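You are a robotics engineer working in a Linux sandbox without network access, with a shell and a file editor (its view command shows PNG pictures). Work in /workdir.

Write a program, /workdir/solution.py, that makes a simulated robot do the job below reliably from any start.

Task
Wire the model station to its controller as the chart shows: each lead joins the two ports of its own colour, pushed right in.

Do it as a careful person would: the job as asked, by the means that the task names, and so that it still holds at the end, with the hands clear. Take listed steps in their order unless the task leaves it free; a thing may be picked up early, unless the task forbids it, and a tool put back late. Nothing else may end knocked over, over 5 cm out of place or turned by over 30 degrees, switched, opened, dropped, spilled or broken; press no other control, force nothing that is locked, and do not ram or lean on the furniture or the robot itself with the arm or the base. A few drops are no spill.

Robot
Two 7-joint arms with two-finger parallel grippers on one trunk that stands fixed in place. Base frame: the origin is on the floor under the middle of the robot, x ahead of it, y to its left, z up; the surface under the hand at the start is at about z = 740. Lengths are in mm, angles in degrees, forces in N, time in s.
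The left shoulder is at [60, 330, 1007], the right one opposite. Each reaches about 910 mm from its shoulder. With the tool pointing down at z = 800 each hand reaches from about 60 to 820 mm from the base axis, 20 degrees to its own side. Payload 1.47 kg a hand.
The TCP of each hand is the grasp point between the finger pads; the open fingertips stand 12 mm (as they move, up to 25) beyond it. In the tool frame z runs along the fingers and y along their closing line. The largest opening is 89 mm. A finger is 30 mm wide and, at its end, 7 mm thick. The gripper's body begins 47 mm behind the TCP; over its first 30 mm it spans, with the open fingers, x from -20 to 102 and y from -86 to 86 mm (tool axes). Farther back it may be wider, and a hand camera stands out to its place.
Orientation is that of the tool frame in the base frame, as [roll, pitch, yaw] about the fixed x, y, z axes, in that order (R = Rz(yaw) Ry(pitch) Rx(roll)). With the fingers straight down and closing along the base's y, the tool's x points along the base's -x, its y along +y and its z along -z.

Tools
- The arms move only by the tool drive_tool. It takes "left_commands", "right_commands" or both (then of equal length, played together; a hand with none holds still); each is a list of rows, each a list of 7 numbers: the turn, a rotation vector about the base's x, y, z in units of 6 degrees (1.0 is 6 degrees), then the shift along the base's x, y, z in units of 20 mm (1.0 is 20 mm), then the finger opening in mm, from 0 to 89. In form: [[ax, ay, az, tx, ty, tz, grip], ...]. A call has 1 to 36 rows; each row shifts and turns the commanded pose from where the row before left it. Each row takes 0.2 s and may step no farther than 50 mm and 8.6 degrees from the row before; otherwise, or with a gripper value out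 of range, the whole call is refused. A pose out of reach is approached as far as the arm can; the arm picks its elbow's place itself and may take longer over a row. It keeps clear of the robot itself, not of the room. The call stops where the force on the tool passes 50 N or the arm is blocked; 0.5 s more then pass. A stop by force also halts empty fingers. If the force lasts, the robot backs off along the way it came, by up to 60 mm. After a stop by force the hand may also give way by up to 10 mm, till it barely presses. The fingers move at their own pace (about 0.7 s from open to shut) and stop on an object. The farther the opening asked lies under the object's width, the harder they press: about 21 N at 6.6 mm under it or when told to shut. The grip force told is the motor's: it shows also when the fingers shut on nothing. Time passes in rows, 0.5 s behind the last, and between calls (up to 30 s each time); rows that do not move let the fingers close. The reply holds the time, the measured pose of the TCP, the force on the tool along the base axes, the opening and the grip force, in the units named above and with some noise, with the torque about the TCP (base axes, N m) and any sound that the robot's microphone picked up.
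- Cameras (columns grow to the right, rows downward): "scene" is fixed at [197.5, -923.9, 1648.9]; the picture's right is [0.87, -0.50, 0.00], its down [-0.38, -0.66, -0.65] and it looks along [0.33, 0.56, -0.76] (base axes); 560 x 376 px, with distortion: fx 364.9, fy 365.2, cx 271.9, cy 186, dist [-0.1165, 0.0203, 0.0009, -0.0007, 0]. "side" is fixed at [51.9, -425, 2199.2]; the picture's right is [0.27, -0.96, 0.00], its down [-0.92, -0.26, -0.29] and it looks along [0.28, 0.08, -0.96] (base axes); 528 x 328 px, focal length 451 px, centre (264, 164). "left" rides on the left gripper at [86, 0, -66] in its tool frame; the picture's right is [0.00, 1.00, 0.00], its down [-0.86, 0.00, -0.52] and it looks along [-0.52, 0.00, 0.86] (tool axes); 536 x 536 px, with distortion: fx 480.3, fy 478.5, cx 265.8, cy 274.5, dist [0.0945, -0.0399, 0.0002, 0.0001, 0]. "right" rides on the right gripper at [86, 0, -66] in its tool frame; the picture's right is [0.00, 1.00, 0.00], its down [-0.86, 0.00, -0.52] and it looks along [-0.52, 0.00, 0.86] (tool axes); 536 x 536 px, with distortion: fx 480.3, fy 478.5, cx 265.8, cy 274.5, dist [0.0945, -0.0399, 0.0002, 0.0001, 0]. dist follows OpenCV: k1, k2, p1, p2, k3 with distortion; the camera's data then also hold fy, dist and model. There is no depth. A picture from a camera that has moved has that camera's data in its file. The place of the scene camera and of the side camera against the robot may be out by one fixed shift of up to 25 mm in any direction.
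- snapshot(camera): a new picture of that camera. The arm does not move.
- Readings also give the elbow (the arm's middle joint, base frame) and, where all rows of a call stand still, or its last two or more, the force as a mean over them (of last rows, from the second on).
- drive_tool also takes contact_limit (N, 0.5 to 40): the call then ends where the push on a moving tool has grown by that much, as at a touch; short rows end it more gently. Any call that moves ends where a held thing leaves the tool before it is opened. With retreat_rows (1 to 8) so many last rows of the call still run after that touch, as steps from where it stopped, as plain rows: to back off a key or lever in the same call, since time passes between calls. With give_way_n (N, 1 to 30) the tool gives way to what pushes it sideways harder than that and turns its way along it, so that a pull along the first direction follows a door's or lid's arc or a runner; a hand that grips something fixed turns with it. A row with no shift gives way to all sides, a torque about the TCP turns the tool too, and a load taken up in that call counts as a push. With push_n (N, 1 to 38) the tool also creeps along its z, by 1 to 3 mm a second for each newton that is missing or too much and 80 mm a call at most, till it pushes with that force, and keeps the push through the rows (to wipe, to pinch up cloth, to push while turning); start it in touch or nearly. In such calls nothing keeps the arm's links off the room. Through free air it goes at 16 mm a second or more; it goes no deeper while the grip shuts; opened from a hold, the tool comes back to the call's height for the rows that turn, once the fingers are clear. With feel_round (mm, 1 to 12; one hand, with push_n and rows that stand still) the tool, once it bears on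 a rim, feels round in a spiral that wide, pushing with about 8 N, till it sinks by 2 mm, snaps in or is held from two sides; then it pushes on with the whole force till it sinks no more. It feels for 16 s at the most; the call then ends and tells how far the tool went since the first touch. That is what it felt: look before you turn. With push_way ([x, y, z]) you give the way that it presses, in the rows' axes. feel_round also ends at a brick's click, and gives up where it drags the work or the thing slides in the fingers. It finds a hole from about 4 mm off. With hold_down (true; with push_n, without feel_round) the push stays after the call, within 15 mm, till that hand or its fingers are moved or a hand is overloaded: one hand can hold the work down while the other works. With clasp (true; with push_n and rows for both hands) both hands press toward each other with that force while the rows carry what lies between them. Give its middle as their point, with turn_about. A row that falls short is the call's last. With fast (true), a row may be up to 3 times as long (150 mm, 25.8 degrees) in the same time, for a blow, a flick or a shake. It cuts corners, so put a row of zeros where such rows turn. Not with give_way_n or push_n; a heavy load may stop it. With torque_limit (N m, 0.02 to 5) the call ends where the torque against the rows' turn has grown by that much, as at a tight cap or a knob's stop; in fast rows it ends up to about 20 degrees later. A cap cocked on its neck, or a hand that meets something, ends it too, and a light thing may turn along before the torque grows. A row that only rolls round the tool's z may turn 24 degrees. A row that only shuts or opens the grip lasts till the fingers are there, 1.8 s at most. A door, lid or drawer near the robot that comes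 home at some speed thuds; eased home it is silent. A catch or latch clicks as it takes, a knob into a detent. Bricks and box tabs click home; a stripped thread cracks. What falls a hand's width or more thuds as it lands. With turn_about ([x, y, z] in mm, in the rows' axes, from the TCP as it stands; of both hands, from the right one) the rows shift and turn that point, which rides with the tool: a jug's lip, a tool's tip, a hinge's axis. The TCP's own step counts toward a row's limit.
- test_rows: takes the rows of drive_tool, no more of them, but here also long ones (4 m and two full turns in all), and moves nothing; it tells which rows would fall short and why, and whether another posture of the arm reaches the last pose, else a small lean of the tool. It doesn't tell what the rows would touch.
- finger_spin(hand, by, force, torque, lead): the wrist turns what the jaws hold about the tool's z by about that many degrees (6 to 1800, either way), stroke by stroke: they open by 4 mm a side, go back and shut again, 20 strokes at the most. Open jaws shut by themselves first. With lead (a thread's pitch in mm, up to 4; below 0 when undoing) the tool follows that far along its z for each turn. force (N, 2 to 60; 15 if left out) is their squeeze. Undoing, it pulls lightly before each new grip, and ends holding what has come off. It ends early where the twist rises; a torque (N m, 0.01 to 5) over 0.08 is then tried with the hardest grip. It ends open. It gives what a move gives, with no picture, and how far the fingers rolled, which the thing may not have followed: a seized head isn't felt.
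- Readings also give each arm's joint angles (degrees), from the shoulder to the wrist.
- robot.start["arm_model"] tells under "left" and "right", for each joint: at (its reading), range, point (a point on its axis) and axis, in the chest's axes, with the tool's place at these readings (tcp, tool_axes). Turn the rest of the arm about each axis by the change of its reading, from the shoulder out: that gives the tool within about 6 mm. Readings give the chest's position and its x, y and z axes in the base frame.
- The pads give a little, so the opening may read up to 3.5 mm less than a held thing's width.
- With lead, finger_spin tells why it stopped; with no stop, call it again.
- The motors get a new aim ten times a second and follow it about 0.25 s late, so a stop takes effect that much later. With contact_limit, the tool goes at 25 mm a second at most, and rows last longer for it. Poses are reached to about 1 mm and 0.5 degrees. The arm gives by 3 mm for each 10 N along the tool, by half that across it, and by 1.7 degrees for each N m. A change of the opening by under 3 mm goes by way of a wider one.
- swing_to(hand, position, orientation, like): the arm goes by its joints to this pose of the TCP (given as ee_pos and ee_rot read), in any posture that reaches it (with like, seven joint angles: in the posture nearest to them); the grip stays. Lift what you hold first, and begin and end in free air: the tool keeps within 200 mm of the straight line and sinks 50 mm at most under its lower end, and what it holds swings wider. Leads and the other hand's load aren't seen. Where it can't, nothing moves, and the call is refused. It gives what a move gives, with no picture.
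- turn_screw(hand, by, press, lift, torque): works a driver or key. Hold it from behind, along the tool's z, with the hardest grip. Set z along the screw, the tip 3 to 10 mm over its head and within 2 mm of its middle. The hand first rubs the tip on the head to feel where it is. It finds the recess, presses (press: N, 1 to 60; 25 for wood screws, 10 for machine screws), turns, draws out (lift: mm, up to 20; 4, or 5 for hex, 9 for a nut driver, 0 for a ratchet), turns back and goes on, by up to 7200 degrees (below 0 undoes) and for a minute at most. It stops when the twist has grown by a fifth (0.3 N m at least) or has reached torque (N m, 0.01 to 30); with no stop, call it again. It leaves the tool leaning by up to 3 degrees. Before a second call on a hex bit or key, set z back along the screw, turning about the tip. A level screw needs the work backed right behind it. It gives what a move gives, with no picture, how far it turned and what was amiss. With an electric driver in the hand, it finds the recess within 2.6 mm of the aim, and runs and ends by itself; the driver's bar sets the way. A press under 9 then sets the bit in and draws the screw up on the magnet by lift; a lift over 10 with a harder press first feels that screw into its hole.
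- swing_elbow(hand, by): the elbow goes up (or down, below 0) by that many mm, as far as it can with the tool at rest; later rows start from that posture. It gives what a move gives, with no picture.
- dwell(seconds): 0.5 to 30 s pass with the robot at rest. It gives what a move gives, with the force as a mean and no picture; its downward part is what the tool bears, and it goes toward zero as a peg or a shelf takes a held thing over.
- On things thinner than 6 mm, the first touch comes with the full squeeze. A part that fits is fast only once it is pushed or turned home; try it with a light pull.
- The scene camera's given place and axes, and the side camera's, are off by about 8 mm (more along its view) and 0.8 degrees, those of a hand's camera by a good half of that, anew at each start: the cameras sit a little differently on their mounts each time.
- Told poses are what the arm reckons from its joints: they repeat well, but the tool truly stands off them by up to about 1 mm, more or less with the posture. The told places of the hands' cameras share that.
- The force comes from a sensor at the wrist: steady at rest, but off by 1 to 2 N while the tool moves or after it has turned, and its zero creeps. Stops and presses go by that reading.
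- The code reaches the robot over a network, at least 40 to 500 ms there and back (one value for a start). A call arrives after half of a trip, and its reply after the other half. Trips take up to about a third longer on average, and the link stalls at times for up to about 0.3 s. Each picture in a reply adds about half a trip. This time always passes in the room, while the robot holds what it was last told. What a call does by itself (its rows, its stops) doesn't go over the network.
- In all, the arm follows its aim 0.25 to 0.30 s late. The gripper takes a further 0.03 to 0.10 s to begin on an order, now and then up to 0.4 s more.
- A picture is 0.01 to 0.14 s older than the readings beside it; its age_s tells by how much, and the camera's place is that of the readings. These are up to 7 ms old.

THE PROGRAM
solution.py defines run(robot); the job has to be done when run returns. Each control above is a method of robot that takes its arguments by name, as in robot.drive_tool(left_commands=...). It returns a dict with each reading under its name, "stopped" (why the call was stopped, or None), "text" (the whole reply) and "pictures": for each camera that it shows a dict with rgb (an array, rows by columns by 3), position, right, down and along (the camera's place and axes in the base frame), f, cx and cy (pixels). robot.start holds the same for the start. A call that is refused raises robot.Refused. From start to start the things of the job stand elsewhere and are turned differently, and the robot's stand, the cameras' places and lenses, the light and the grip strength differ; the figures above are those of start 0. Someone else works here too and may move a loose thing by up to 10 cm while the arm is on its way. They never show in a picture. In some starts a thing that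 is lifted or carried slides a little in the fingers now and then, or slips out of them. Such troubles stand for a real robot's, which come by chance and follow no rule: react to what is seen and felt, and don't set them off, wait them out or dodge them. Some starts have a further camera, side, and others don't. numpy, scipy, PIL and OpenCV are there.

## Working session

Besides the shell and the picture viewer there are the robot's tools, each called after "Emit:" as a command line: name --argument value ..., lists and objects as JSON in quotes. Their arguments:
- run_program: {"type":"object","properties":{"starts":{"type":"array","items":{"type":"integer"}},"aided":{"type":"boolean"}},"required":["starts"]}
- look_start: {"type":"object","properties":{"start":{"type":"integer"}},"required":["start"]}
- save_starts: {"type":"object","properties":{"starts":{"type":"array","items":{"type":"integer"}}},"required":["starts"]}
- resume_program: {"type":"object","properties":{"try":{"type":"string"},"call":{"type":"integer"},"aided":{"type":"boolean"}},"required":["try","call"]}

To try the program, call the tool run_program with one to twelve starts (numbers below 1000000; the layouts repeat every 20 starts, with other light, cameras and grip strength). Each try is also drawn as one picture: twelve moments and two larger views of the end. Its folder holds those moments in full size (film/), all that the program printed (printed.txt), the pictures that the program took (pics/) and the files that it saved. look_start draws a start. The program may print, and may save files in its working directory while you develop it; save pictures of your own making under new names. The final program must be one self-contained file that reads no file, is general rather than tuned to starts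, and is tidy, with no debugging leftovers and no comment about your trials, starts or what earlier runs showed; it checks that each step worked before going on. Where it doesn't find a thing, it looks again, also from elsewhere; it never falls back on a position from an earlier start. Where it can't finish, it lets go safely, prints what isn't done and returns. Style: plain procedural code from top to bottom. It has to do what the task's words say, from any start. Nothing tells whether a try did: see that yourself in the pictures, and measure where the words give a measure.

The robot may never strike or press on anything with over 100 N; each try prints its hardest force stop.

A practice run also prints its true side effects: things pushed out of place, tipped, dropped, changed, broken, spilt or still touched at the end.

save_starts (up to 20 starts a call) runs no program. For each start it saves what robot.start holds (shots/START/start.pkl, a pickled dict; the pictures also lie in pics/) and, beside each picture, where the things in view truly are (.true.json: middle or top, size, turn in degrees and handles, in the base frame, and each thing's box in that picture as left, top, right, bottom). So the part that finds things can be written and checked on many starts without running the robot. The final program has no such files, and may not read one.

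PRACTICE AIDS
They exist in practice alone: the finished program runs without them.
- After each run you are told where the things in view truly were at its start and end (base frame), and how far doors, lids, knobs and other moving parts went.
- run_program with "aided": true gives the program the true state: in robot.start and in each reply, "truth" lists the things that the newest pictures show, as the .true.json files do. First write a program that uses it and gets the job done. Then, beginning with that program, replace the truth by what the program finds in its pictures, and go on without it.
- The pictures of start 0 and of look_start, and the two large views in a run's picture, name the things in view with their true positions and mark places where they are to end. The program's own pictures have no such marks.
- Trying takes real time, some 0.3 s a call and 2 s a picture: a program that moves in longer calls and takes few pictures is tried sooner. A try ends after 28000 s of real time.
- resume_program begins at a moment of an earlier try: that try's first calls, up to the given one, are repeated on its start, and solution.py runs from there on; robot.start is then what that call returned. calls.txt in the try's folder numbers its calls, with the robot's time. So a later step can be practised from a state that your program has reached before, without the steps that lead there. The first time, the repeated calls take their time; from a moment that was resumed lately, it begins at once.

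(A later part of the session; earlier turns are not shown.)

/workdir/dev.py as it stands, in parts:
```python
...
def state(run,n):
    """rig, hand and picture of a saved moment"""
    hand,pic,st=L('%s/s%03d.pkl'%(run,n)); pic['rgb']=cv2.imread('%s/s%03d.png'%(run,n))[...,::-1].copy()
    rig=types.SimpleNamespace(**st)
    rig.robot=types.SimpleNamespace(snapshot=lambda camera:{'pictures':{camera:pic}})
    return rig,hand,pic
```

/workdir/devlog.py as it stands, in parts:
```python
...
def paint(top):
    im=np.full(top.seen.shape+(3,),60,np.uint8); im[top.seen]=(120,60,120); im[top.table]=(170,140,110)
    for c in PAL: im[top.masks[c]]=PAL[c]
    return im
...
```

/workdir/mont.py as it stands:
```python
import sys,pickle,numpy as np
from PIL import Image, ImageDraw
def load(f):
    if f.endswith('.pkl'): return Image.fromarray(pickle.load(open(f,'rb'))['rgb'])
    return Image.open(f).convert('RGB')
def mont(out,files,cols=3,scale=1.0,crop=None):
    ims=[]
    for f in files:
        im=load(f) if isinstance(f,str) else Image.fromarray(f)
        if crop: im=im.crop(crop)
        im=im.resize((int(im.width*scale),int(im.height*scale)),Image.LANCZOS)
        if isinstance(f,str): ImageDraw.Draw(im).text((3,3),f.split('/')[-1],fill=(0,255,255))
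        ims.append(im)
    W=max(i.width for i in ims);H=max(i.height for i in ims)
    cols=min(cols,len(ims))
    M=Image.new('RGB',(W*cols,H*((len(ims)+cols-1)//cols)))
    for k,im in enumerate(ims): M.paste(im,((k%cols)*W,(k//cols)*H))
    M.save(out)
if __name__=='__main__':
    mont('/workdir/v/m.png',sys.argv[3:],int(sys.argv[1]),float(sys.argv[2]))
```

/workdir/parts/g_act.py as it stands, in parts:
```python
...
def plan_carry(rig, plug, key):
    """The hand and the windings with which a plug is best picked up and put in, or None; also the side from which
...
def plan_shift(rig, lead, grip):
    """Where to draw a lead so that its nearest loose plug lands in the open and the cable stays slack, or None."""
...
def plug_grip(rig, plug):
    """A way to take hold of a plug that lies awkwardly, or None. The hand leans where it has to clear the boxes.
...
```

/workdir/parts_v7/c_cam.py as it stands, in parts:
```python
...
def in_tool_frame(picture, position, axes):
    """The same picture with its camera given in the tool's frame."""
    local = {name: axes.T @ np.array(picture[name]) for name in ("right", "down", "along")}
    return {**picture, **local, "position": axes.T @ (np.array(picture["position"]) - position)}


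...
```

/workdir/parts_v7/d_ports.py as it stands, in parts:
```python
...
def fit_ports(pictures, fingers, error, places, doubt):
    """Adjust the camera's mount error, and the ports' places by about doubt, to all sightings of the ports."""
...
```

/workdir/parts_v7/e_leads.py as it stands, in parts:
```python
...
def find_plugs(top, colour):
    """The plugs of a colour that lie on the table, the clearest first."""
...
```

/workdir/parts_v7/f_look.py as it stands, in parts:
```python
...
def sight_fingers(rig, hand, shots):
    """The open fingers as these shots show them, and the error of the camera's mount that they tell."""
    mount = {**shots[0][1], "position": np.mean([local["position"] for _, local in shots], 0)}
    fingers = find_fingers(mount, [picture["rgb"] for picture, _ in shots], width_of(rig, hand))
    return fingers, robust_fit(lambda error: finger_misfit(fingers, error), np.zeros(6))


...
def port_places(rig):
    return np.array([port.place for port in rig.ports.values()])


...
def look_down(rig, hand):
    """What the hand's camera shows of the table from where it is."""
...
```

Emit:
run_program --starts '[314160,271822,161805,141427,573211,699314,808015,902119,44448,6021,123464,987647]'

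```text
start 314160: the program ran to its end; ended at 932 s after 445 calls; force stops 0; side effects: none; picture: runs/024_start314160/film.png
truly, at the start (base frame, mm): yellow lead middle [714.0, -52.0, 743.0]; yellow plug middle [864.0, -40.0, 746.0], turned 82.0 degrees; yellow plug middle [859.0, -80.0, 746.0], turned 82.0 degrees; red lead middle [252.0, -244.0, 742.0]; red plug middle [231.0, -94.0, 746.0], turned 175.0 degrees; red plug middle [271.0, -97.0, 746.0], turned 175.0 degrees; blue lead middle [343.0, -300.0, 742.0]; blue plug middle [305.0, -153.0, 746.0], turned -179.0 degrees; blue plug middle [345.0, -152.0, 746.0], turned -179.0 degrees; white lead middle [427.0, -272.0, 742.0]; white plug middle [378.0, -129.0, 746.0], turned -174.0 degrees; white plug middle [418.0, -125.0, 746.0], turned -174.0 degrees; black lead middle [591.0, 137.0, 742.0]; black plug middle [741.0, 124.0, 746.0], turned 72.0 degrees; black plug middle [729.0, 86.0, 746.0], turned 72.0 degrees; green lead middle [688.0, -19.0, 743.0]
truly, at the end (base frame, mm): yellow lead middle [398.0, -486.0, 758.0]; yellow plug middle [511.0, -680.0, 781.0], turned 90.0 degrees; yellow plug middle [497.0, -314.0, 781.0], turned 91.0 degrees; red lead middle [408.0, -426.0, 763.0]; red plug middle [507.0, -588.0, 781.0], turned 90.0 degrees; red plug middle [495.0, -222.0, 781.0], turned 91.0 degrees; blue lead middle [402.0, -547.0, 753.0]; blue plug middle [512.0, -726.0, 781.0], turned 91.0 degrees; blue plug middle [503.0, -452.0, 781.0], turned 92.0 degrees; white lead middle [420.0, -574.0, 755.0]; white plug middle [513.0, -772.0, 781.0], turned 91.0 degrees; white plug middle [502.0, -406.0, 781.0], turned 92.0 degrees; black lead middle [429.0, -362.0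, 766.0]; black plug middle [505.0, -542.0, 781.0], turned -85.0 degrees; black plug middle [497.0, -268.0, 781.0], turned 94.0 degrees; green lead middle [383.0, -470.0, 758.0]
All six leads are plugged in.

start 271822: the program ran to its end; ended at 1011 s after 453 calls; force stops 0; side effects: none; picture: runs/024_start271822/film.png
truly, at the start (base frame, mm): yellow lead middle [673.0, 243.0, 743.0]; yellow plug middle [823.0, 217.0, 748.0], turned 95.0 degrees; yellow plug middle [812.0, 205.0, 746.0], turned 86.0 degrees; red lead middle [283.0, 15.0, 744.0]; red plug middle [230.0, 156.0, 746.0], turned -171.0 degrees; red plug middle [269.0, 163.0, 746.0], turned -171.0 degrees; blue lead middle [352.0, 34.0, 743.0]; blue plug middle [306.0, 177.0, 746.0], turned -175.0 degrees; blue plug middle [345.0, 181.0, 746.0], turned -175.0 degrees; white lead middle [427.0, 63.0, 745.0]; white plug middle [393.0, 211.0, 746.0], turned -180.0 degrees; white plug middle [433.0, 211.0, 746.0], turned 180.0 degrees; black lead middle [692.0, 380.0, 742.0]; black plug middle [820.0, 460.0, 746.0], turned 109.0 degrees; black plug middle [833.0, 422.0, 746.0], turned 109.0 degrees; green lead middle [765.0, 191.0, 743.0]
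truly, at the end (base frame, mm): yellow lead middle [390.0, -217.0, 769.0]; yellow plug middle [484.0, -35.0, 781.0], turned -89.0 degrees; yellow plug middle [503.0, -400.0, 781.0], turned -91.0 degrees; red lead middle [421.0, -138.0, 764.0]; red plug middle [498.0, -309.0, 781.0], turned 91.0 degrees; red plug middle [481.0, 57.0, 781.0], turned 92.0 degrees; blue lead middle [413.0, -279.0, 755.0]; blue plug middle [504.0, -446.0, 781.0], turned -87.0 degrees; blue plug middle [492.0, -173.0, 781.0], turned 98.0 degrees; white lead middle [417.0, -286.0, 756.0]; white plug middle [507.0, -492.0, 781.0], turned 90.0 degrees; white plug middle [489.0, -127.0, 781.0], turned 93.0 degrees; black lead middle [385.0, -135.0, 759.0]; black plug middle [496.0, -263.0, 781.0], turned -85.0 degrees; black plug middle [483.0, 11.0, 781.0], turned 90.0 degrees; green lead middle [376.0, -215.0, 771.0]
All six leads are plugged in.

start 161805: the program ran to its end; ended at 1001 s after 444 calls; force stops 0; side effects: none; picture: runs/024_start161805/film.png
truly, at the start (base frame, mm): yellow lead middle [594.0, 218.0, 743.0]; yellow plug middle [734.0, 164.0, 746.0], turned 56.0 degrees; yellow plug middle [712.0, 130.0, 746.0], turned 56.0 degrees; red lead middle [269.0, -92.0, 744.0]; red plug middle [228.0, 53.0, 746.0], turned -176.0 degrees; red plug middle [268.0, 56.0, 746.0], turned -176.0 degrees; blue lead middle [332.0, -72.0, 743.0]; blue plug middle [305.0, 76.0, 746.0], turned 177.0 degrees; blue plug middle [345.0, 75.0, 746.0], turned 178.0 degrees; white lead middle [440.0, -30.0, 742.0]; white plug middle [429.0, 120.0, 746.0], turned 171.0 degrees; white plug middle [468.0, 115.0, 746.0], turned 171.0 degrees; black lead middle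 [623.0, 323.0, 742.0]; black plug middle [770.0, 357.0, 746.0], turned 94.0 degrees; black plug middle [773.0, 317.0, 746.0], turned 94.0 degrees; green lead middle [746.0, 69.0, 742.0]
truly, at the end (base frame, mm): yellow lead middle [419.0, -267.0, 767.0]; yellow plug middle [506.0, -94.0, 781.0], turned 102.0 degrees; yellow plug middle [510.0, -459.0, 781.0], turned 100.0 degrees; red lead middle [410.0, -201.0, 761.0]; red plug middle [509.0, -368.0, 781.0], turned 88.0 degrees; red plug middle [504.0, -2.0, 781.0], turned 90.0 degrees; blue lead middle [407.0, -348.0, 758.0]; blue plug middle [512.0, -506.0, 781.0], turned -87.0 degrees; blue plug middle [507.0, -232.0, 781.0], turned 93.0 degrees; white lead middle [411.0, -360.0, 753.0]; white plug middle [511.0, -552.0, 781.0], turned 86.0 degrees; white plug middle [506.0, -186.0, 781.0], turned 91.0 degrees; black lead middle [398.0, -184.0, 756.0]; black plug middle [508.0, -321.0, 781.0], turned 78.0 degrees; black plug middle [506.0, -48.0, 781.0], turned 91.0 degrees; green lead middle [418.0, -264.0, 765.0]
All six leads are plugged in.

start 141427: the program ran to its end; ended at 1391 s after 687 calls; force stops 0; side effects: none; picture: runs/024_start141427/film.png
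truly, at the start (base frame, mm): yellow lead middle [726.0, -16.0, 742.0]; yellow plug middle [845.0, 76.0, 746.0], turned 115.0 degrees; yellow plug middle [862.0, 40.0, 746.0], turned 115.0 degrees; red lead middle [296.0, -197.0, 744.0]; red plug middle [236.0, -59.0, 746.0], turned -165.0 degrees; red plug middle [274.0, -48.0, 746.0], turned -165.0 degrees; blue lead middle [327.0, -188.0, 743.0]; blue plug middle [310.0, -38.0, 746.0], turned 178.0 degrees; blue plug middle [350.0, -39.0, 746.0], turned 178.0 degrees; white lead middle [380.0, -123.0, 743.0]; white plug middle [434.0, 18.0, 746.0], turned 150.0 degrees; white plug middle [469.0, -1.0, 746.0], turned 150.0 degrees; black lead middle [592.0, 175.0, 742.0]; black plug middle [735.0, 223.0, 746.0], turned 96.0 degrees; black plug middle [739.0, 184.0, 746.0], turned 96.0 degrees; green lead middle [688.0, 153.0, 743.0]
truly, at the end (base frame, mm): yellow lead middle [409.0, -403.0, 766.0]; yellow plug middle [509.0, -234.0, 781.0], turned -91.0 degrees; yellow plug middle [513.0, -600.0, 781.0], turned -93.0 degrees; red lead middle [425.0, -337.0, 763.0]; red plug middle [512.0, -508.0, 781.0], turned -85.0 degrees; red plug middle [508.0, -142.0, 781.0], turned 89.0 degrees; blue lead middle [440.0, -445.0, 755.0]; blue plug middle [515.0, -646.0, 781.0], turned 90.0 degrees; blue plug middle [511.0, -372.0, 781.0], turned 91.0 degrees; white lead middle [448.0, -355.0, 750.0]; white plug middle [382.0, -340.0, 747.0], turned -155.0 degrees; white plug middle [510.0, -326.0, 781.0], turned -89.0 degrees; black lead middle [405.0, -317.0, 757.0]; black plug middle [512.0, -462.0, 781.0], turned 90.0 degrees; black plug middle [509.0, -188.0, 781.0], turned 88.0 degrees; green lead middle [402.0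, -398.0, 772.0]
Not plugged in: white at the station

start 573211: the program ran to its end; ended at 931 s after 439 calls; force stops 0; side effects: none; picture: runs/024_start573211/film.png
truly, at the start (base frame, mm): yellow lead middle [686.0, 148.0, 745.0]; yellow plug middle [833.0, 112.0, 746.0], turned 65.0 degrees; yellow plug middle [816.0, 76.0, 746.0], turned 65.0 degrees; red lead middle [243.0, -90.0, 742.0]; red plug middle [236.0, 61.0, 746.0], turned 169.0 degrees; red plug middle [275.0, 54.0, 746.0], turned 169.0 degrees; blue lead middle [344.0, -120.0, 742.0]; blue plug middle [311.0, 28.0, 746.0], turned 179.0 degrees; blue plug middle [351.0, 28.0, 746.0], turned 180.0 degrees; white lead middle [442.0, -120.0, 742.0]; white plug middle [398.0, 24.0, 746.0], turned -176.0 degrees; white plug middle [437.0, 28.0, 746.0], turned -176.0 degrees; black lead middle [601.0, 232.0, 744.0]; black plug middle [718.0, 328.0, 746.0], turned 119.0 degrees; black plug middle [738.0, 293.0, 746.0], turned 119.0 degrees; green lead middle [626.0, 136.0, 742.0]
truly, at the end (base frame, mm): yellow lead middle [392.0, -364.0, 764.0]; yellow plug middle [492.0, -559.0, 781.0], turned 83.0 degrees; yellow plug middle [507.0, -194.0, 781.0], turned 87.0 degrees; red lead middle [415.0, -288.0, 765.0]; red plug middle [496.0, -467.0, 781.0], turned -83.0 degrees; red plug middle [512.0, -102.0, 781.0], turned 87.0 degrees; blue lead middle [438.0, -423.0, 770.0]; blue plug middle [490.0, -605.0, 781.0], turned -92.0 degrees; blue plug middle [502.0, -332.0, 781.0], turned 87.0 degrees; white lead middle [424.0, -443.0, 755.0]; white plug middle [488.0, -651.0, 781.0], turned 81.0 degrees; white plug middle [503.0, -286.0, 781.0], turned 88.0 degrees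; black lead middle [400.0, -279.0, 758.0]; black plug middle [498.0, -421.0, 781.0], turned 87.0 degrees; green lead middle [379.0, -345.0, 770.0]; green plug middle [505.0, -240.0, 781.0], turned -96.0 degrees
All six leads are plugged in.

start 699314: the program ran to its end; ended at 998 s after 445 calls; force stops 0; side effects: none; picture: runs/024_start699314/film.png
truly, at the start (base frame, mm): yellow lead middle [628.0, 124.0, 743.0]; yellow plug middle [779.0, 123.0, 746.0], turned 79.0 degrees; yellow plug middle [772.0, 84.0, 746.0], turned 80.0 degrees; red lead middle [293.0, -60.0, 743.0]; red plug middle [233.0, 78.0, 746.0], turned -166.0 degrees; red plug middle [272.0, 87.0, 746.0], turned -166.0 degrees; blue lead middle [341.0, -70.0, 744.0]; blue plug middle [311.0, 78.0, 746.0], turned 180.0 degrees; blue plug middle [351.0, 78.0, 746.0], turned 180.0 degrees; white lead middle [402.0, -83.0, 742.0]; white plug middle [381.0, 66.0, 746.0], turned 176.0 degrees; white plug middle [421.0, 64.0, 746.0], turned 176.0 degrees; black lead middle [600.0, 329.0, 742.0]; black plug middle [750.0, 345.0, 746.0], turned 83.0 degrees; black plug middle [746.0, 305.0, 746.0], turned 83.0 degrees; green lead middle [758.0, 121.0, 743.0]
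truly, at the end (base frame, mm): yellow lead middle [407.0, -259.0, 766.0]; yellow plug middle [502.0, -85.0, 781.0], turned -93.0 degrees; yellow plug middle [489.0, -450.0, 781.0], turned -99.0 degrees; red lead middle [422.0, -183.0, 769.0]; red plug middle [492.0, -358.0, 781.0], turned 84.0 degrees; red plug middle [505.0, 7.0, 781.0], turned 87.0 degrees; blue lead middle [426.0, -295.0, 765.0]; blue plug middle [488.0, -496.0, 781.0], turned 87.0 degrees; blue plug middle [497.0, -223.0, 781.0], turned 89.0 degrees; white lead middle [438.0, -319.0, 758.0]; white plug middle [487.0, -542.0, 781.0], turned 85.0 degrees; white plug middle [499.0, -176.0, 781.0], turned 88.0 degrees; black lead middle [398.0, -176.0, 764.0]; black plug middle [495.0, -312.0, 781.0], turned 84.0 degrees; black plug middle [504.0, -39.0, 781.0], turned 87.0 degrees; green lead middle [385.0, -260.0, 763.0]
All six leads are plugged in.

start 808015: the program ran to its end; ended at 1062 s after 452 calls; force stops 0; side effects: none; picture: runs/024_start808015/film.png
truly, at the start (base frame, mm): yellow lead middle [626.0, 54.0, 745.0]; yellow plug middle [733.0, 161.0, 746.0], turned 123.0 degrees; yellow plug middle [755.0, 128.0, 746.0], turned 123.0 degrees; red lead middle [266.0, -50.0, 743.0]; red plug middle [227.0, 96.0, 746.0], turned -177.0 degrees; red plug middle [267.0, 98.0, 746.0], turned -177.0 degrees; blue lead middle [345.0, -56.0, 743.0]; blue plug middle [304.0, 89.0, 746.0], turned -177.0 degrees; blue plug middle [344.0, 92.0, 746.0], turned -177.0 degrees; white lead middle [406.0, -59.0, 742.0]; white plug middle [378.0, 89.0, 746.0], turned 178.0 degrees; white plug middle [418.0, 88.0, 746.0], turned 178.0 degrees; black lead middle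 [632.0, 343.0, 742.0]; black plug middle [777.0, 386.0, 746.0], turned 94.0 degrees; black plug middle [780.0, 346.0, 746.0], turned 94.0 degrees; green lead middle [745.0, 197.0, 746.0]
truly, at the end (base frame, mm): yellow lead middle [408.0, -329.0, 767.0]; yellow plug middle [508.0, -156.0, 781.0], turned -91.0 degrees; yellow plug middle [502.0, -522.0, 781.0], turned -95.0 degrees; red lead middle [427.0, -254.0, 767.0]; red plug middle [504.0, -430.0, 781.0], turned 82.0 degrees; red plug middle [511.0, -65.0, 781.0], turned 88.0 degrees; blue lead middle [432.0, -392.0, 764.0]; blue plug middle [501.0, -568.0, 781.0], turned -91.0 degrees; blue plug middle [506.0, -294.0, 781.0], turned 88.0 degrees; white lead middle [410.0, -405.0, 754.0]; white plug middle [500.0, -614.0, 781.0], turned 89.0 degrees; white plug middle [507.0, -248.0, 781.0], turned 90.0 degrees; black lead middle [401.0, -252.0, 773.0]; black plug middle [504.0, -384.0, 781.0], turned 86.0 degrees; black plug middle [509.0, -110.0, 781.0], turned 87.0 degrees; green lead middle [390.0, -332.0, 765.0]
All six leads are plugged in.

start 902119: the program ran to its end; ended at 987 s after 444 calls; force stops 0; side effects: none; picture: runs/024_start902119/film.png
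truly, at the start (base frame, mm): yellow lead middle [728.0, 258.0, 742.0]; yellow plug middle [877.0, 284.0, 746.0], turned 87.0 degrees; yellow plug middle [875.0, 244.0, 746.0], turned 87.0 degrees; red lead middle [258.0, 39.0, 742.0]; red plug middle [232.0, 188.0, 746.0], turned 177.0 degrees; red plug middle [272.0, 186.0, 746.0], turned 177.0 degrees; blue lead middle [347.0, 37.0, 742.0]; blue plug middle [310.0, 183.0, 746.0], turned -179.0 degrees; blue plug middle [350.0, 184.0, 746.0], turned -179.0 degrees; white lead middle [439.0, 17.0, 742.0]; white plug middle [395.0, 161.0, 746.0], turned -176.0 degrees; white plug middle [434.0, 164.0, 746.0], turned -176.0 degrees; black lead middle [688.0, 500.0, 738.0]; black plug middle [833.0, 466.0, 746.0], turned -111.0 degrees; black plug middle [818.0, 427.0, 746.0], turned 68.0 degrees; green lead middle [745.0, 330.0, 744.0]
truly, at the end (base frame, mm): yellow lead middle [411.0, -195.0, 766.0]; yellow plug middle [500.0, -378.0, 781.0], turned -89.0 degrees; yellow plug middle [506.0, -12.0, 781.0], turned 88.0 degrees; red lead middle [439.0, -111.0, 765.0]; red plug middle [502.0, -286.0, 781.0], turned 80.0 degrees; red plug middle [507.0, 80.0, 781.0], turned 88.0 degrees; blue lead middle [415.0, -252.0, 757.0]; blue plug middle [499.0, -424.0, 781.0], turned -91.0 degrees; blue plug middle [504.0, -150.0, 781.0], turned 93.0 degrees; white lead middle [410.0, -280.0, 751.0]; white plug middle [498.0, -470.0, 781.0], turned 89.0 degrees; white plug middle [504.0, -104.0, 781.0], turned 89.0 degrees; black lead middle [401.0, -103.0, 756.0]; black plug middle [506.0, 34.0, 781.0], turned -92.0 degrees; black plug middle [502.0, -240.0, 781.0], turned -93.0 degrees; green lead middle [404.0,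 -185.0, 761.0]
All six leads are plugged in.

start 44448: the program ran to its end; ended at 1007 s after 454 calls; force stops 0; side effects: none; picture: runs/024_start44448/film.png
truly, at the start (base frame, mm): yellow lead middle [624.0, 76.0, 744.0]; yellow plug middle [763.0, 19.0, 746.0], turned 60.0 degrees; yellow plug middle [744.0, -15.0, 746.0], turned 60.0 degrees; red lead middle [230.0, -235.0, 742.0]; red plug middle [216.0, -85.0, 746.0], turned 173.0 degrees; red plug middle [256.0, -89.0, 746.0], turned 173.0 degrees; blue lead middle [336.0, -240.0, 744.0]; blue plug middle [303.0, -94.0, 746.0], turned -178.0 degrees; blue plug middle [342.0, -92.0, 746.0], turned -178.0 degrees; white lead middle [399.0, -181.0, 742.0]; white plug middle [387.0, -30.0, 746.0], turned 171.0 degrees; white plug middle [426.0, -36.0, 746.0], turned 171.0 degrees; black lead middle [585.0, 73.0, 744.0]; black plug middle [727.0, 123.0, 746.0], turned 99.0 degrees; black plug middle [734.0, 84.0, 746.0], turned 99.0 degrees; green lead middle [686.0, 69.0, 744.0]
truly, at the end (base frame, mm): yellow lead middle [458.0, -490.0, 780.0]; yellow plug middle [500.0, -305.0, 781.0], turned -94.0 degrees; yellow plug middle [508.0, -670.0, 781.0], turned -90.0 degrees; red lead middle [399.0, -400.0, 766.0]; red plug middle [506.0, -579.0, 781.0], turned 81.0 degrees; red plug middle [498.0, -213.0, 781.0], turned 90.0 degrees; blue lead middle [395.0, -576.0, 769.0]; blue plug middle [509.0, -717.0, 781.0], turned 71.0 degrees; blue plug middle [503.0, -443.0, 781.0], turned 89.0 degrees; white lead middle [445.0, -558.0, 766.0]; white plug middle [512.0, -763.0, 781.0], turned -89.0 degrees; white plug middle [501.0, -397.0, 781.0], turned 91.0 degrees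; black lead middle [384.0, -397.0, 767.0]; black plug middle [498.0, -259.0, 781.0], turned -90.0 degrees; black plug middle [505.0, -533.0, 781.0], turned 156.0 degrees; green lead middle [382.0, -472.0, 773.0]
All six leads are plugged in.

start 6021: the program ran to its end; ended at 1113 s after 459 calls; force stops 0; side effects: none; picture: runs/024_start6021/film.png
truly, at the start (base frame, mm): yellow lead middle [593.0, 200.0, 742.0]; yellow plug middle [743.0, 187.0, 746.0], turned 72.0 degrees; yellow plug middle [731.0, 148.0, 746.0], turned 73.0 degrees; red lead middle [255.0, -91.0, 744.0]; red plug middle [225.0, 57.0, 746.0], turned 179.0 degrees; red plug middle [265.0, 57.0, 746.0], turned 179.0 degrees; blue lead middle [333.0, -84.0, 743.0]; blue plug middle [309.0, 65.0, 746.0], turned 177.0 degrees; blue plug middle [349.0, 63.0, 746.0], turned 177.0 degrees; white lead middle [350.0, -32.0, 743.0]; white plug middle [392.0, 112.0, 746.0], turned 154.0 degrees; white plug middle [428.0, 95.0, 746.0], turned 154.0 degrees; black lead middle [656.0, 392.0, 740.0]; black plug middle [800.0, 349.0, 746.0], turned 64.0 degrees; black plug middle [783.0, 313.0, 746.0], turned 64.0 degrees; green lead middle [750.0, 136.0, 742.0]
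truly, at the end (base frame, mm): yellow lead middle [410.0, -250.0, 765.0]; yellow plug middle [491.0, -441.0, 781.0], turned -75.0 degrees; yellow plug middle [499.0, -75.0, 781.0], turned 88.0 degrees; red lead middle [421.0, -172.0, 768.0]; red plug middle [495.0, -349.0, 781.0], turned 87.0 degrees; red plug middle [500.0, 17.0, 781.0], turned 88.0 degrees; blue lead middle [437.0, -342.0, 768.0]; blue plug middle [496.0, -213.0, 781.0], turned 111.0 degrees; blue plug middle [492.0, -486.0, 781.0], turned 87.0 degrees; white lead middle [450.0, -351.0, 763.0]; white plug middle [490.0, -533.0, 781.0], turned -54.0 degrees; white plug middle [497.0, -167.0, 781.0], turned 89.0 degrees; black lead middle [393.0, -166.0, 759.0]; black plug middle [499.0, -29.0, 781.0], turned -92.0 degrees; black plug middle [494.0, -303.0, 781.0], turned -95.0 degrees; green lead middle [384.0, -243.0, 771.0]
All six leads are plugged in.

start 123464: the program ran to its end; ended at 2026 s after 973 calls; force stops 0; side effects: none; picture: runs/024_start123464/film.png
truly, at the start (base frame, mm): yellow lead middle [583.0, -10.0, 743.0]; yellow plug middle [734.0, -18.0, 746.0], turned 74.0 degrees; yellow plug middle [723.0, -57.0, 746.0], turned 74.0 degrees; red lead middle [320.0, -125.0, 745.0]; blue lead middle [341.0, -134.0, 744.0]; blue plug middle [308.0, 13.0, 746.0], turned -180.0 degrees; blue plug middle [348.0, 14.0, 746.0], turned -180.0 degrees; white lead middle [417.0, -150.0, 742.0]; white plug middle [389.0, -1.0, 746.0], turned 178.0 degrees; white plug middle [429.0, -2.0, 746.0], turned 178.0 degrees; black lead middle [692.0, 265.0, 742.0]; black plug middle [842.0, 282.0, 746.0], turned 84.0 degrees; black plug middle [838.0, 242.0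, 746.0], turned 84.0 degrees; green lead middle [670.0, 58.0, 743.0]; green plug middle [790.0, 147.0, 746.0], turned 118.0 degrees; green plug middle [809.0, 112.0, 746.0], turned 118.0 degrees
truly, at the end (base frame, mm): yellow lead middle [399.0, -395.0, 768.0]; yellow plug middle [496.0, -218.0, 781.0], turned -92.0 degrees; yellow plug middle [493.0, -584.0, 781.0], turned 91.0 degrees; red lead middle [431.0, -314.0, 764.0]; red plug middle [494.0, -492.0, 781.0], turned 87.0 degrees; red plug middle [497.0, -126.0, 781.0], turned 89.0 degrees; blue lead middle [403.0, -469.0, 760.0]; blue plug middle [492.0, -630.0, 781.0], turned -89.0 degrees; blue plug middle [495.0, -356.0, 781.0], turned 91.0 degrees; white lead middle [401.0, -472.0, 751.0]; white plug middle [492.0, -676.0, 781.0], turned 87.0 degrees; white plug middle [496.0, -310.0, 781.0], turned 90.0 degrees; black lead middle [394.0, -295.0, 759.0]; black plug middle [495.0, -172.0, 781.0], turned -89.0 degrees; black plug middle [494.0, -446.0, 781.0], turned 105.0 degrees; green lead middle [365.0, -399.0, 767.0]
Not plugged in: black at the controller

start 987647: the program ran to its end; ended at 1027 s after 479 calls; force stops 0; side effects: none; picture: runs/024_start987647/film.png
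truly, at the start (base frame, mm): yellow lead middle [726.0, -16.0, 742.0]; yellow plug middle [845.0, 76.0, 746.0], turned 115.0 degrees; yellow plug middle [862.0, 40.0, 746.0], turned 115.0 degrees; red lead middle [296.0, -197.0, 744.0]; red plug middle [274.0, -48.0, 746.0], turned -165.0 degrees; blue lead middle [327.0, -188.0, 743.0]; blue plug middle [310.0, -38.0, 746.0], turned 178.0 degrees; blue plug middle [350.0, -39.0, 746.0], turned 178.0 degrees; white lead middle [380.0, -123.0, 743.0]; white plug middle [434.0, 18.0, 746.0], turned 150.0 degrees; white plug middle [469.0, -1.0, 746.0], turned 150.0 degrees; black lead middle [592.0, 175.0, 742.0]; black plug middle [735.0, 223.0, 746.0], turned 96.0 degrees; black plug middle [739.0, 184.0, 746.0], turned 96.0 degrees; green lead middle [688.0, 153.0, 743.0]; green plug middle [831.0, 200.0, 746.0], turned 96.0 degrees
truly, at the end (base frame, mm): yellow lead middle [436.0, -410.0, 762.0]; yellow plug middle [509.0, -234.0, 781.0], turned -94.0 degrees; yellow plug middle [513.0, -600.0, 781.0], turned 97.0 degrees; red lead middle [443.0, -347.0, 764.0]; red plug middle [512.0, -508.0, 781.0], turned -58.0 degrees; red plug middle [509.0, -142.0, 781.0], turned 89.0 degrees; blue lead middle [449.0, -445.0, 760.0]; blue plug middle [513.0, -646.0, 781.0], turned -83.0 degrees; blue plug middle [510.0, -372.0, 781.0], turned 90.0 degrees; white lead middle [451.0, -483.0, 771.0]; white plug middle [511.0, -326.0, 781.0], turned 91.0 degrees; white plug middle [514.0, -692.0, 781.0], turned -91.0 degrees; black lead middle [406.0, -326.0, 758.0]; black plug middle [512.0, -462.0, 781.0], turned -59.0 degrees; black plug middle [510.0, -188.0, 781.0], turned 88.0 degrees; green lead middle [405.0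, -423.0, 759.0]
All six leads are plugged in.
```

```bash
cd /workdir
for r in 141427 123464; do echo $r; ls runs/024_start$r/pics/*.png | sed 's/.*\///; s/.png//; s/_right/r/; s/_left/l/' | sort -n | tr '\n' ' '; echo; grep snapshot runs/024_start$r/calls.txt | awk '{printf "%s@%.0f ",$1,$2}'; echo; done; cat runs/024_start141427/pics/$(ls runs/024_start141427/pics | grep json | sed -n 20p)
```

```text
141427
000_scene 000_side 000l 000r 003r 006r 008r 011r 013r 017l 019l 022l 024l 028r 032l 046l 061r 081r 093r 095r 111r 123r 126r 143r 158r 160r 163r 180r 183r 190r 207r 209r 223r 234r 236r 238r 240r 242r 246l 249r 251r 254l 258r 260r 262r 264r 267r 270l 273r 275r 279l 282r 284r 286r 291r 294r 297l 300r 302r 306l 309r 311r 314l 319l 347r 349r 360r 371r 387r 397r 400l 406r 432r 434r 446r 456r 472r 483r 486l 490l 516r 519l 531l 542r 558r 568r 571l 574r 576r 578r 580r 582r 585l 588r 591r 593r 595r 597r 600l 603r 605r 608l 611r 613r 615r 617r 620l 624r 626r 628r 630r 632r 635l 638r 640r 642r 644r 646r 649l 652r 654r 656r 658r 660r 663l 667r 669r 672l 675r 677r 679r 681r 684l 687r 689r 691r 693r 695r 698l 702r 704r 706r 708r 710r 713l 716r 718r 720r 722r 724r 726r 728r 730r 732r 734r 736r 738r 741r 743r 745r 747r 
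3@4 5@7 7@8 9@16 11@18 14@27 16@28 18@29 20@34 23@40 26@46 37@68 48@92 63@125 73@145 75@148 88@179 98@201 100@204 115@241 128@266 130@268 132@270 148@298 150@301 157@309 172@334 174@338 187@365 197@384 199@386 201@389 203@390 205@392 208@397 211@404 213@408 216@418 219@430 221@436 223@438 225@440 227@441 230@446 233@451 235@455 238@465 241@477 243@482 245@483 249@491 252@497 255@502 258@507 260@511 263@520 266@532 268@538 271@543 275@554 301@618 303@620 314@642 324@663 339@699 349@720 352@725 357@737 382@803 384@806 395@828 405@849 420@884 430@904 433@910 437@916 462@976 465@982 476@1001 487@1024 502@1058 512@1078 515@1082 518@1088 520@1091 522@1094 524@1096 526@1098 529@1103 532@1109 534@1113 536@1116 538@1117 540@1119 543@1124 546@1129 548@1133 551@1143 554@1156 556@1161 558@1162 560@1164 563@1169 566@1174 568@1178 570@1181 572@1183 574@1184 577@1189 580@1195 582@1198 584@1202 586@1204 588@1206 591@1211 594@1217 596@1220 598@1222 600@1223 602@1225 605@1231 608@1237 610@1240 613@1247 616@1259 618@1265 620@1268 622@1270 625@1276 628@1282 630@1286 632@1290 634@1291 636@1293 639@1298 642@1303 644@1307 646@1310 648@1311 650@1315 653@1319 656@1325 658@1328 660@1331 662@1334 664@1339 666@1341 668@1348 670@1350 672@1358 674@1359 676@1366 678@1368 680@1378 682@1379 684@1386 686@1388 
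123464
000_scene 000_side 000l 000r 003r 006r 008r 011r 013r 017l 019l 022l 024l 028r 032l 048l 063r 083r 099r 102r 118r 134r 151r 167r 169r 184r 199r 219r 234r 237l 241l 270r 274l 285l 300r 302r 304r 322r 340r 343l 347l 373r 376l 386l 398r 414r 425r 428l 432l 457r 460r 472r 487r 502r 517r 519r 521r 523r 525r 528l 531r 533r 537l 540r 544r 555r 565r 568l 571r 573r 576l 579r 583r 596r 599l 602r 604r 607l 610r 614r 627r 630l 633r 635r 638l 641r 646r 657r 660l 663r 665r 668l 671r 676r 687r 690l 693r 695r 698l 701r 706l 719r 722l 725r 727r 730l 733r 738l 750l 763r 766l 769r 771r 774l 777r 782r 793r 796l 799r 801r 804l 807r 812l 825r 828l 831r 833r 836l 839r 844l 856r 859l 863r 865r 868l 871r 876l 888r 891l 894r 896r 899l 903r 908l 920r 923l 926r 928r 931l 934r 939l 951l 963r 966l 969r 971r 974l 977r 982l 995r 998l 1001r 1003r 1006l 1009r 1014l 1026r 1028r 1030r 1032r 1034r 1036r 1039r 1041r 
3@5 5@7 7@9 9@16 11@18 14@25 16@27 18@28 20@31 23@36 26@42 39@65 50@88 65@122 79@142 81@144 94@173 108@194 123@230 137@249 139@252 152@279 166@299 183@340 197@358 200@364 204@374 230@438 233@444 244@464 258@497 260@499 262@502 278@542 295@567 298@572 302@582 326@642 329@647 339@663 350@687 365@723 375@747 378@751 382@758 406@820 408@822 420@846 434@869 449@902 463@930 465@932 467@939 469@941 471@946 474@951 477@957 479@960 482@969 485@981 489@988 500@1004 509@1022 512@1027 515@1033 517@1036 520@1046 523@1058 527@1067 539@1088 542@1094 545@1100 547@1103 550@1111 553@1122 557@1132 569@1152 572@1157 575@1164 577@1168 580@1178 583@1191 587@1201 598@1220 601@1224 604@1230 606@1233 609@1241 612@1253 616@1263 627@1280 630@1285 633@1291 635@1295 638@1304 641@1314 646@1326 658@1346 661@1351 664@1357 666@1360 669@1370 672@1382 677@1394 688@1410 701@1434 704@1438 707@1444 709@1447 712@1456 715@1468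 719@1478 730@1497 733@1501 736@1506 738@1510 741@1516 744@1526 749@1538 761@1560 764@1565 767@1571 769@1574 772@1584 775@1596 780@1608 792@1630 795@1635 798@1641 800@1644 803@1654 806@1667 811@1678 823@1699 826@1704 829@1710 831@1714 834@1722 837@1732 842@1744 854@1767 857@1773 860@1779 862@1782 865@1792 868@1805 873@1816 884@1832 896@1854 899@1859 902@1865 904@1868 907@1877 910@1889 915@1902 927@1923 930@1928 933@1934 935@1938 938@1945 941@1955 946@1967 958@1992 960@1993 962@2000 964@2002 966@2011 968@2013 970@2021 972@2022 
{"position": [380.6, -134.1, 945.8], "right": [-0.9616, -0.2745, -0.003], "down": [-0.236, 0.8211, 0.5196], "along": [-0.1402, 0.5003, -0.8544], "f": 480.3, "cx": 265.8, "cy": 274.5, "fy": 478.5, "dist": [0.0945, -0.0399, 0.0002, 0.0001, 0], "model": "radial", "age_s": 0.039}
```

View /workdir/runs/024_start141427/film.png

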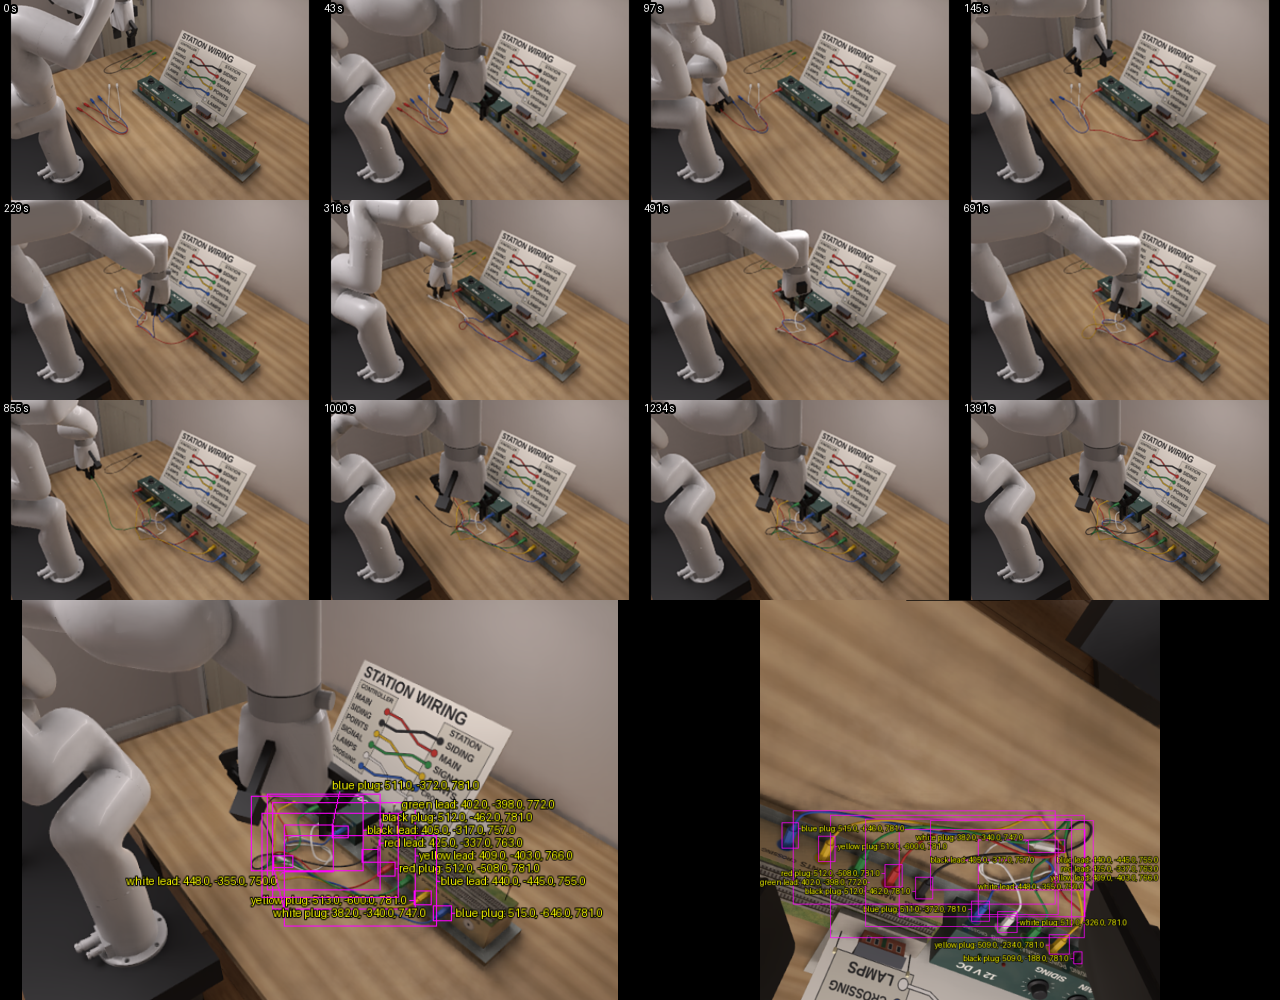

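```bash
cd /workdir && P=runs/024_start141427/pics; python3 mont.py 4 0.7 $P/095_right.png $P/158_right.png $P/180_right.png $P/190_right.png $P/207_right.png $P/209_right.png $P/223_right.png $P/234_right.png $P/238_right.png $P/249_right.png $P/251_right.png $P/258_right.png
```

```text
(no output)
```

View /workdir/v/m.png

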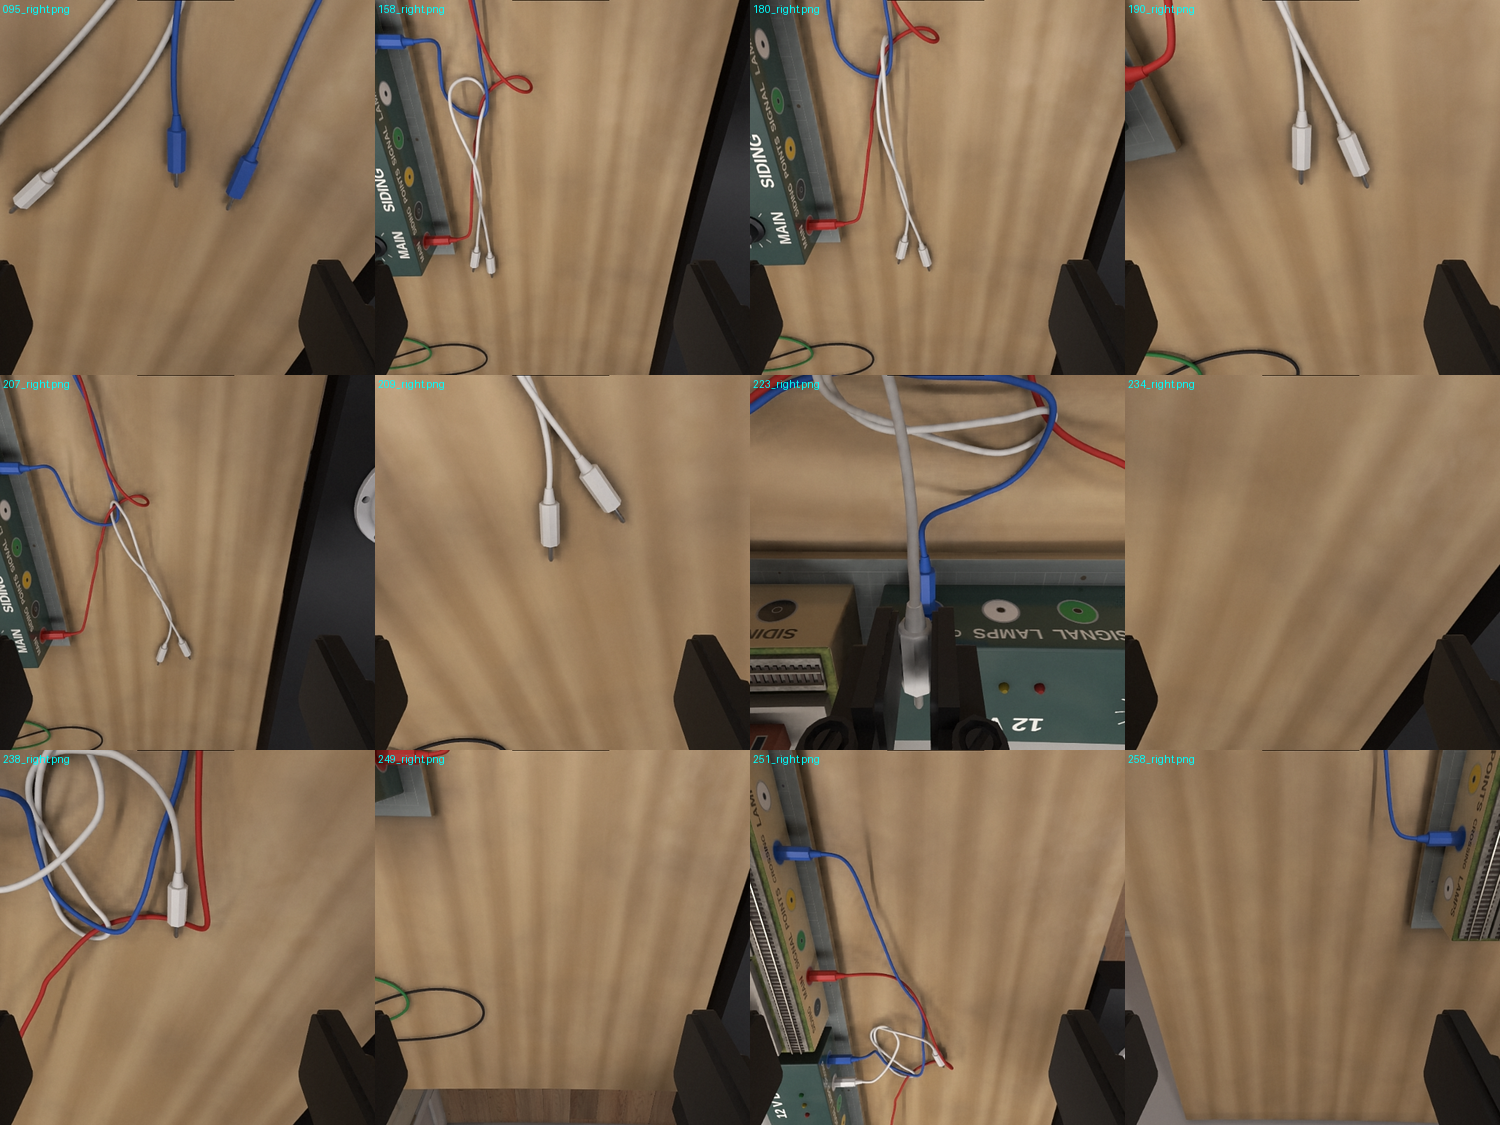

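```bash
cd /workdir && export OPENBLAS_NUM_THREADS=1 && cat parts/c_cam.py | head -60 && cat > off.py <<'E'
"""offline state for a final run: ports from a dev run of the layout, camera errors from the run's own pictures"""
import glob,json,os,pickle,numpy as np,cv2,dev
from types import SimpleNamespace as NS
m=dev.load()
def pic(run,n):
    f=glob.glob('%s/pics/%03d_*.json'%(run,n))[0]; p=json.load(open(f)); p['rgb']=cv2.imread(f[:-4]+'png')[...,::-1].copy()
    return ('left' if 'left' in f else 'right'),p
def pose(p):
    cam=np.array([p['right'],p['down'],p['along']]); loc=np.array([[0,1,0],[-0.857,0,-0.515],[-0.515,0,0.857]])
    u,_,v=np.linalg.svd(cam.T@loc); axes=u@v
    return np.array(p['position'])-axes@[86,0,-66],axes
def put(rig,hand,p,width=88.8):
    pos,axes=pose(p); rig.now[hand+'_ee_pos']=pos; rig.now[hand+'_ee_rot']=m.Rotation.from_matrix(axes).as_euler('xyz',degrees=True); rig.now[hand+'_width']=width
    rig.robot=NS(snapshot=lambda camera:{'pictures':{camera:p}})
def setup(run,devrun):
    rig,_,_=dev.state(devrun,int(sorted(glob.glob(devrun+'/s*.pkl'))[-1][-7:-4])); rig.wired=set()
    for hand,ns in (('right',(3,6,8,11,13)),('left',(17,19,22))):
        shots=[]
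        for n in ns:
            h,p=pic(run,n); put(rig,h,p); shots.append((p,m.in_tool_frame(p,*pose(p))))
        fingers,error=m.sight_fingers(rig,hand,shots)
        rig.errors[hand]=m.fit_ports([p for p,_ in shots],fingers,error,m.port_places(rig),0.3)[0]
    return rig
def top(rig,run,n,width=88.8):
    h,p=pic(run,n); put(rig,h,p,width); return m.look_down(rig,h)
E
cat > t_q.py <<'E'
from off import *
import devlog
run='runs/024_start141427'; rig=setup(run,'runs/022_start107'); print(rig.errors)
rig.wired={(b,c) for b in m.BOXES for c in('red','blue')}|{('controller','white')}
key=('station','white'); ims=[]
for n in (236,238,240,242,251,260,262,264):
    t=top(rig,run,n); ps=m.find_plugs(t,'white')
    print(n,[(p.place.round(),p.heading,round(p.score,2),p.state,p.opening,p.clear_ahead) for p in ps])
    if n in(236,238): cv2.imwrite('v/t%d.png'%n,devlog.paint(t)[::-1,:,::-1])
    if n==236: tops=[t]
    for p in ps[:1]:
        lead=NS(colour='white',plugs=[p],tops=tops); rig.tries['white']=1
        g=m.plug_grip(rig,p); print('   carry',m.plan_carry(rig,p,key),'grip',g and (g.hand,g.opening),'shift',g and m.plan_shift(rig,lead,g))
E
python3 t_q.py; python3 mont.py 2 1 v/t236.png v/t238.png
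```

```text
# ---------------------------------------------------------------- cameras

def make_view(picture, error=np.zeros(6)):
    """A picture with its camera; error is the mount's shift (mm) and turn (degrees) in camera axes."""
    axes = np.array([picture["right"], picture["down"], picture["along"]], float).T
    axes = Rotation.from_matrix(axes).as_matrix()
    return SimpleNamespace(
        picture=picture, rgb=picture["rgb"],
        place=np.array(picture["position"], float) + axes @ error[:3],
        axes=axes @ Rotation.from_rotvec(error[3:], degrees=True).as_matrix(),
        focal=np.array([picture["f"], picture.get("fy", picture["f"])]),
        centre=np.array([picture["cx"], picture["cy"]]),
        dist=np.array(picture.get("dist", np.zeros(5)), float))


def project(view, points):
    """Pixels of points in the base frame; points far outside the view land outside the picture."""
    local = (np.asarray(points, float) - view.place) @ view.axes
    flat = np.clip(local[..., :2] / np.maximum(local[..., 2:], 1e-3), -0.9, 0.9)
    x, y = flat[..., 0], flat[..., 1]
    k1, k2, p1, p2, k3 = view.dist
    r2 = x * x + y * y
    gain = 1 + r2 * (k1 + r2 * (k2 + r2 * k3))
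    bent = np.stack([x * gain + 2 * p1 * x * y + p2 * (r2 + 2 * x * x),
                     y * gain + 2 * p2 * x * y + p1 * (r2 + 2 * y * y)], -1)
    return bent * view.focal + view.centre


def sight(view, pixel):
    """Direction in the base frame in which a pixel looks."""
    lens = np.array([[view.focal[0], 0, view.centre[0]], [0, view.focal[1], view.centre[1]], [0, 0, 1]])
    flat = cv2.undistortPoints(np.array(pixel, float).reshape(1, 1, 2), lens, view.dist).ravel()
    return view.axes @ np.append(flat, 1.0)


def meet(view, pixel, point, normal):
    """Where a pixel's line of sight meets a plane."""
    ray = sight(view, pixel)
    return view.place + ray * ((point - view.place) @ normal) / (ray @ normal)


def sample(image, pixels, outside=0.0):
    """Interpolated values of an image at an array of pixels."""
    pixels = np.asarray(pixels, np.float32)
    grid = pixels.reshape(pixels.shape[0], -1, 2)
    values = cv2.remap(np.asarray(image, np.float32), grid, None, cv2.INTER_LINEAR, borderValue=(outside,) * 4)
    return values.reshape(pixels.shape[:-1] + image.shape[2:])


def log_colour(rgb, blur=0.6):
    return np.log(cv2.GaussianBlur(rgb.astype(np.float32), (0, 0), blur) + 8.0)


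def in_tool_frame(picture, position, axes):
    """The same picture with its camera given in the tool's frame."""
    local = {name: axes.T @ np.array(picture[name]) for name in ("right", "down", "along")}
    return {**picture, **local, "position": axes.T @ (np.array(picture["position"]) - position)}


{'right': array([ 8.27,  0.91,  1.86, -0.06, -0.68, -0.02]), 'left': array([-1.1 , -1.24, -4.75, -0.05,  0.19, -0.22])}
236 [(array([ 380., -333.,  746.]), 109.0, 0.86, 1, 20, True)]
   carry namespace(hand='right', start=109.0, end=0.4757640175421045, side=1) grip ('right', 20) shift namespace(end=array([ 332.2 , -264.58,  815.  ]))
238 []
240 []
242 []
251 []
260 [(array([ 380., -332.,  746.]), 111.0, 0.85, 1, 20, True)]
   carry namespace(hand='right', start=111.0, end=0.4757640175421045, side=1) grip ('right', 20) shift namespace(end=array([ 332.2 , -264.58,  815.  ]))
262 []
264 []
```

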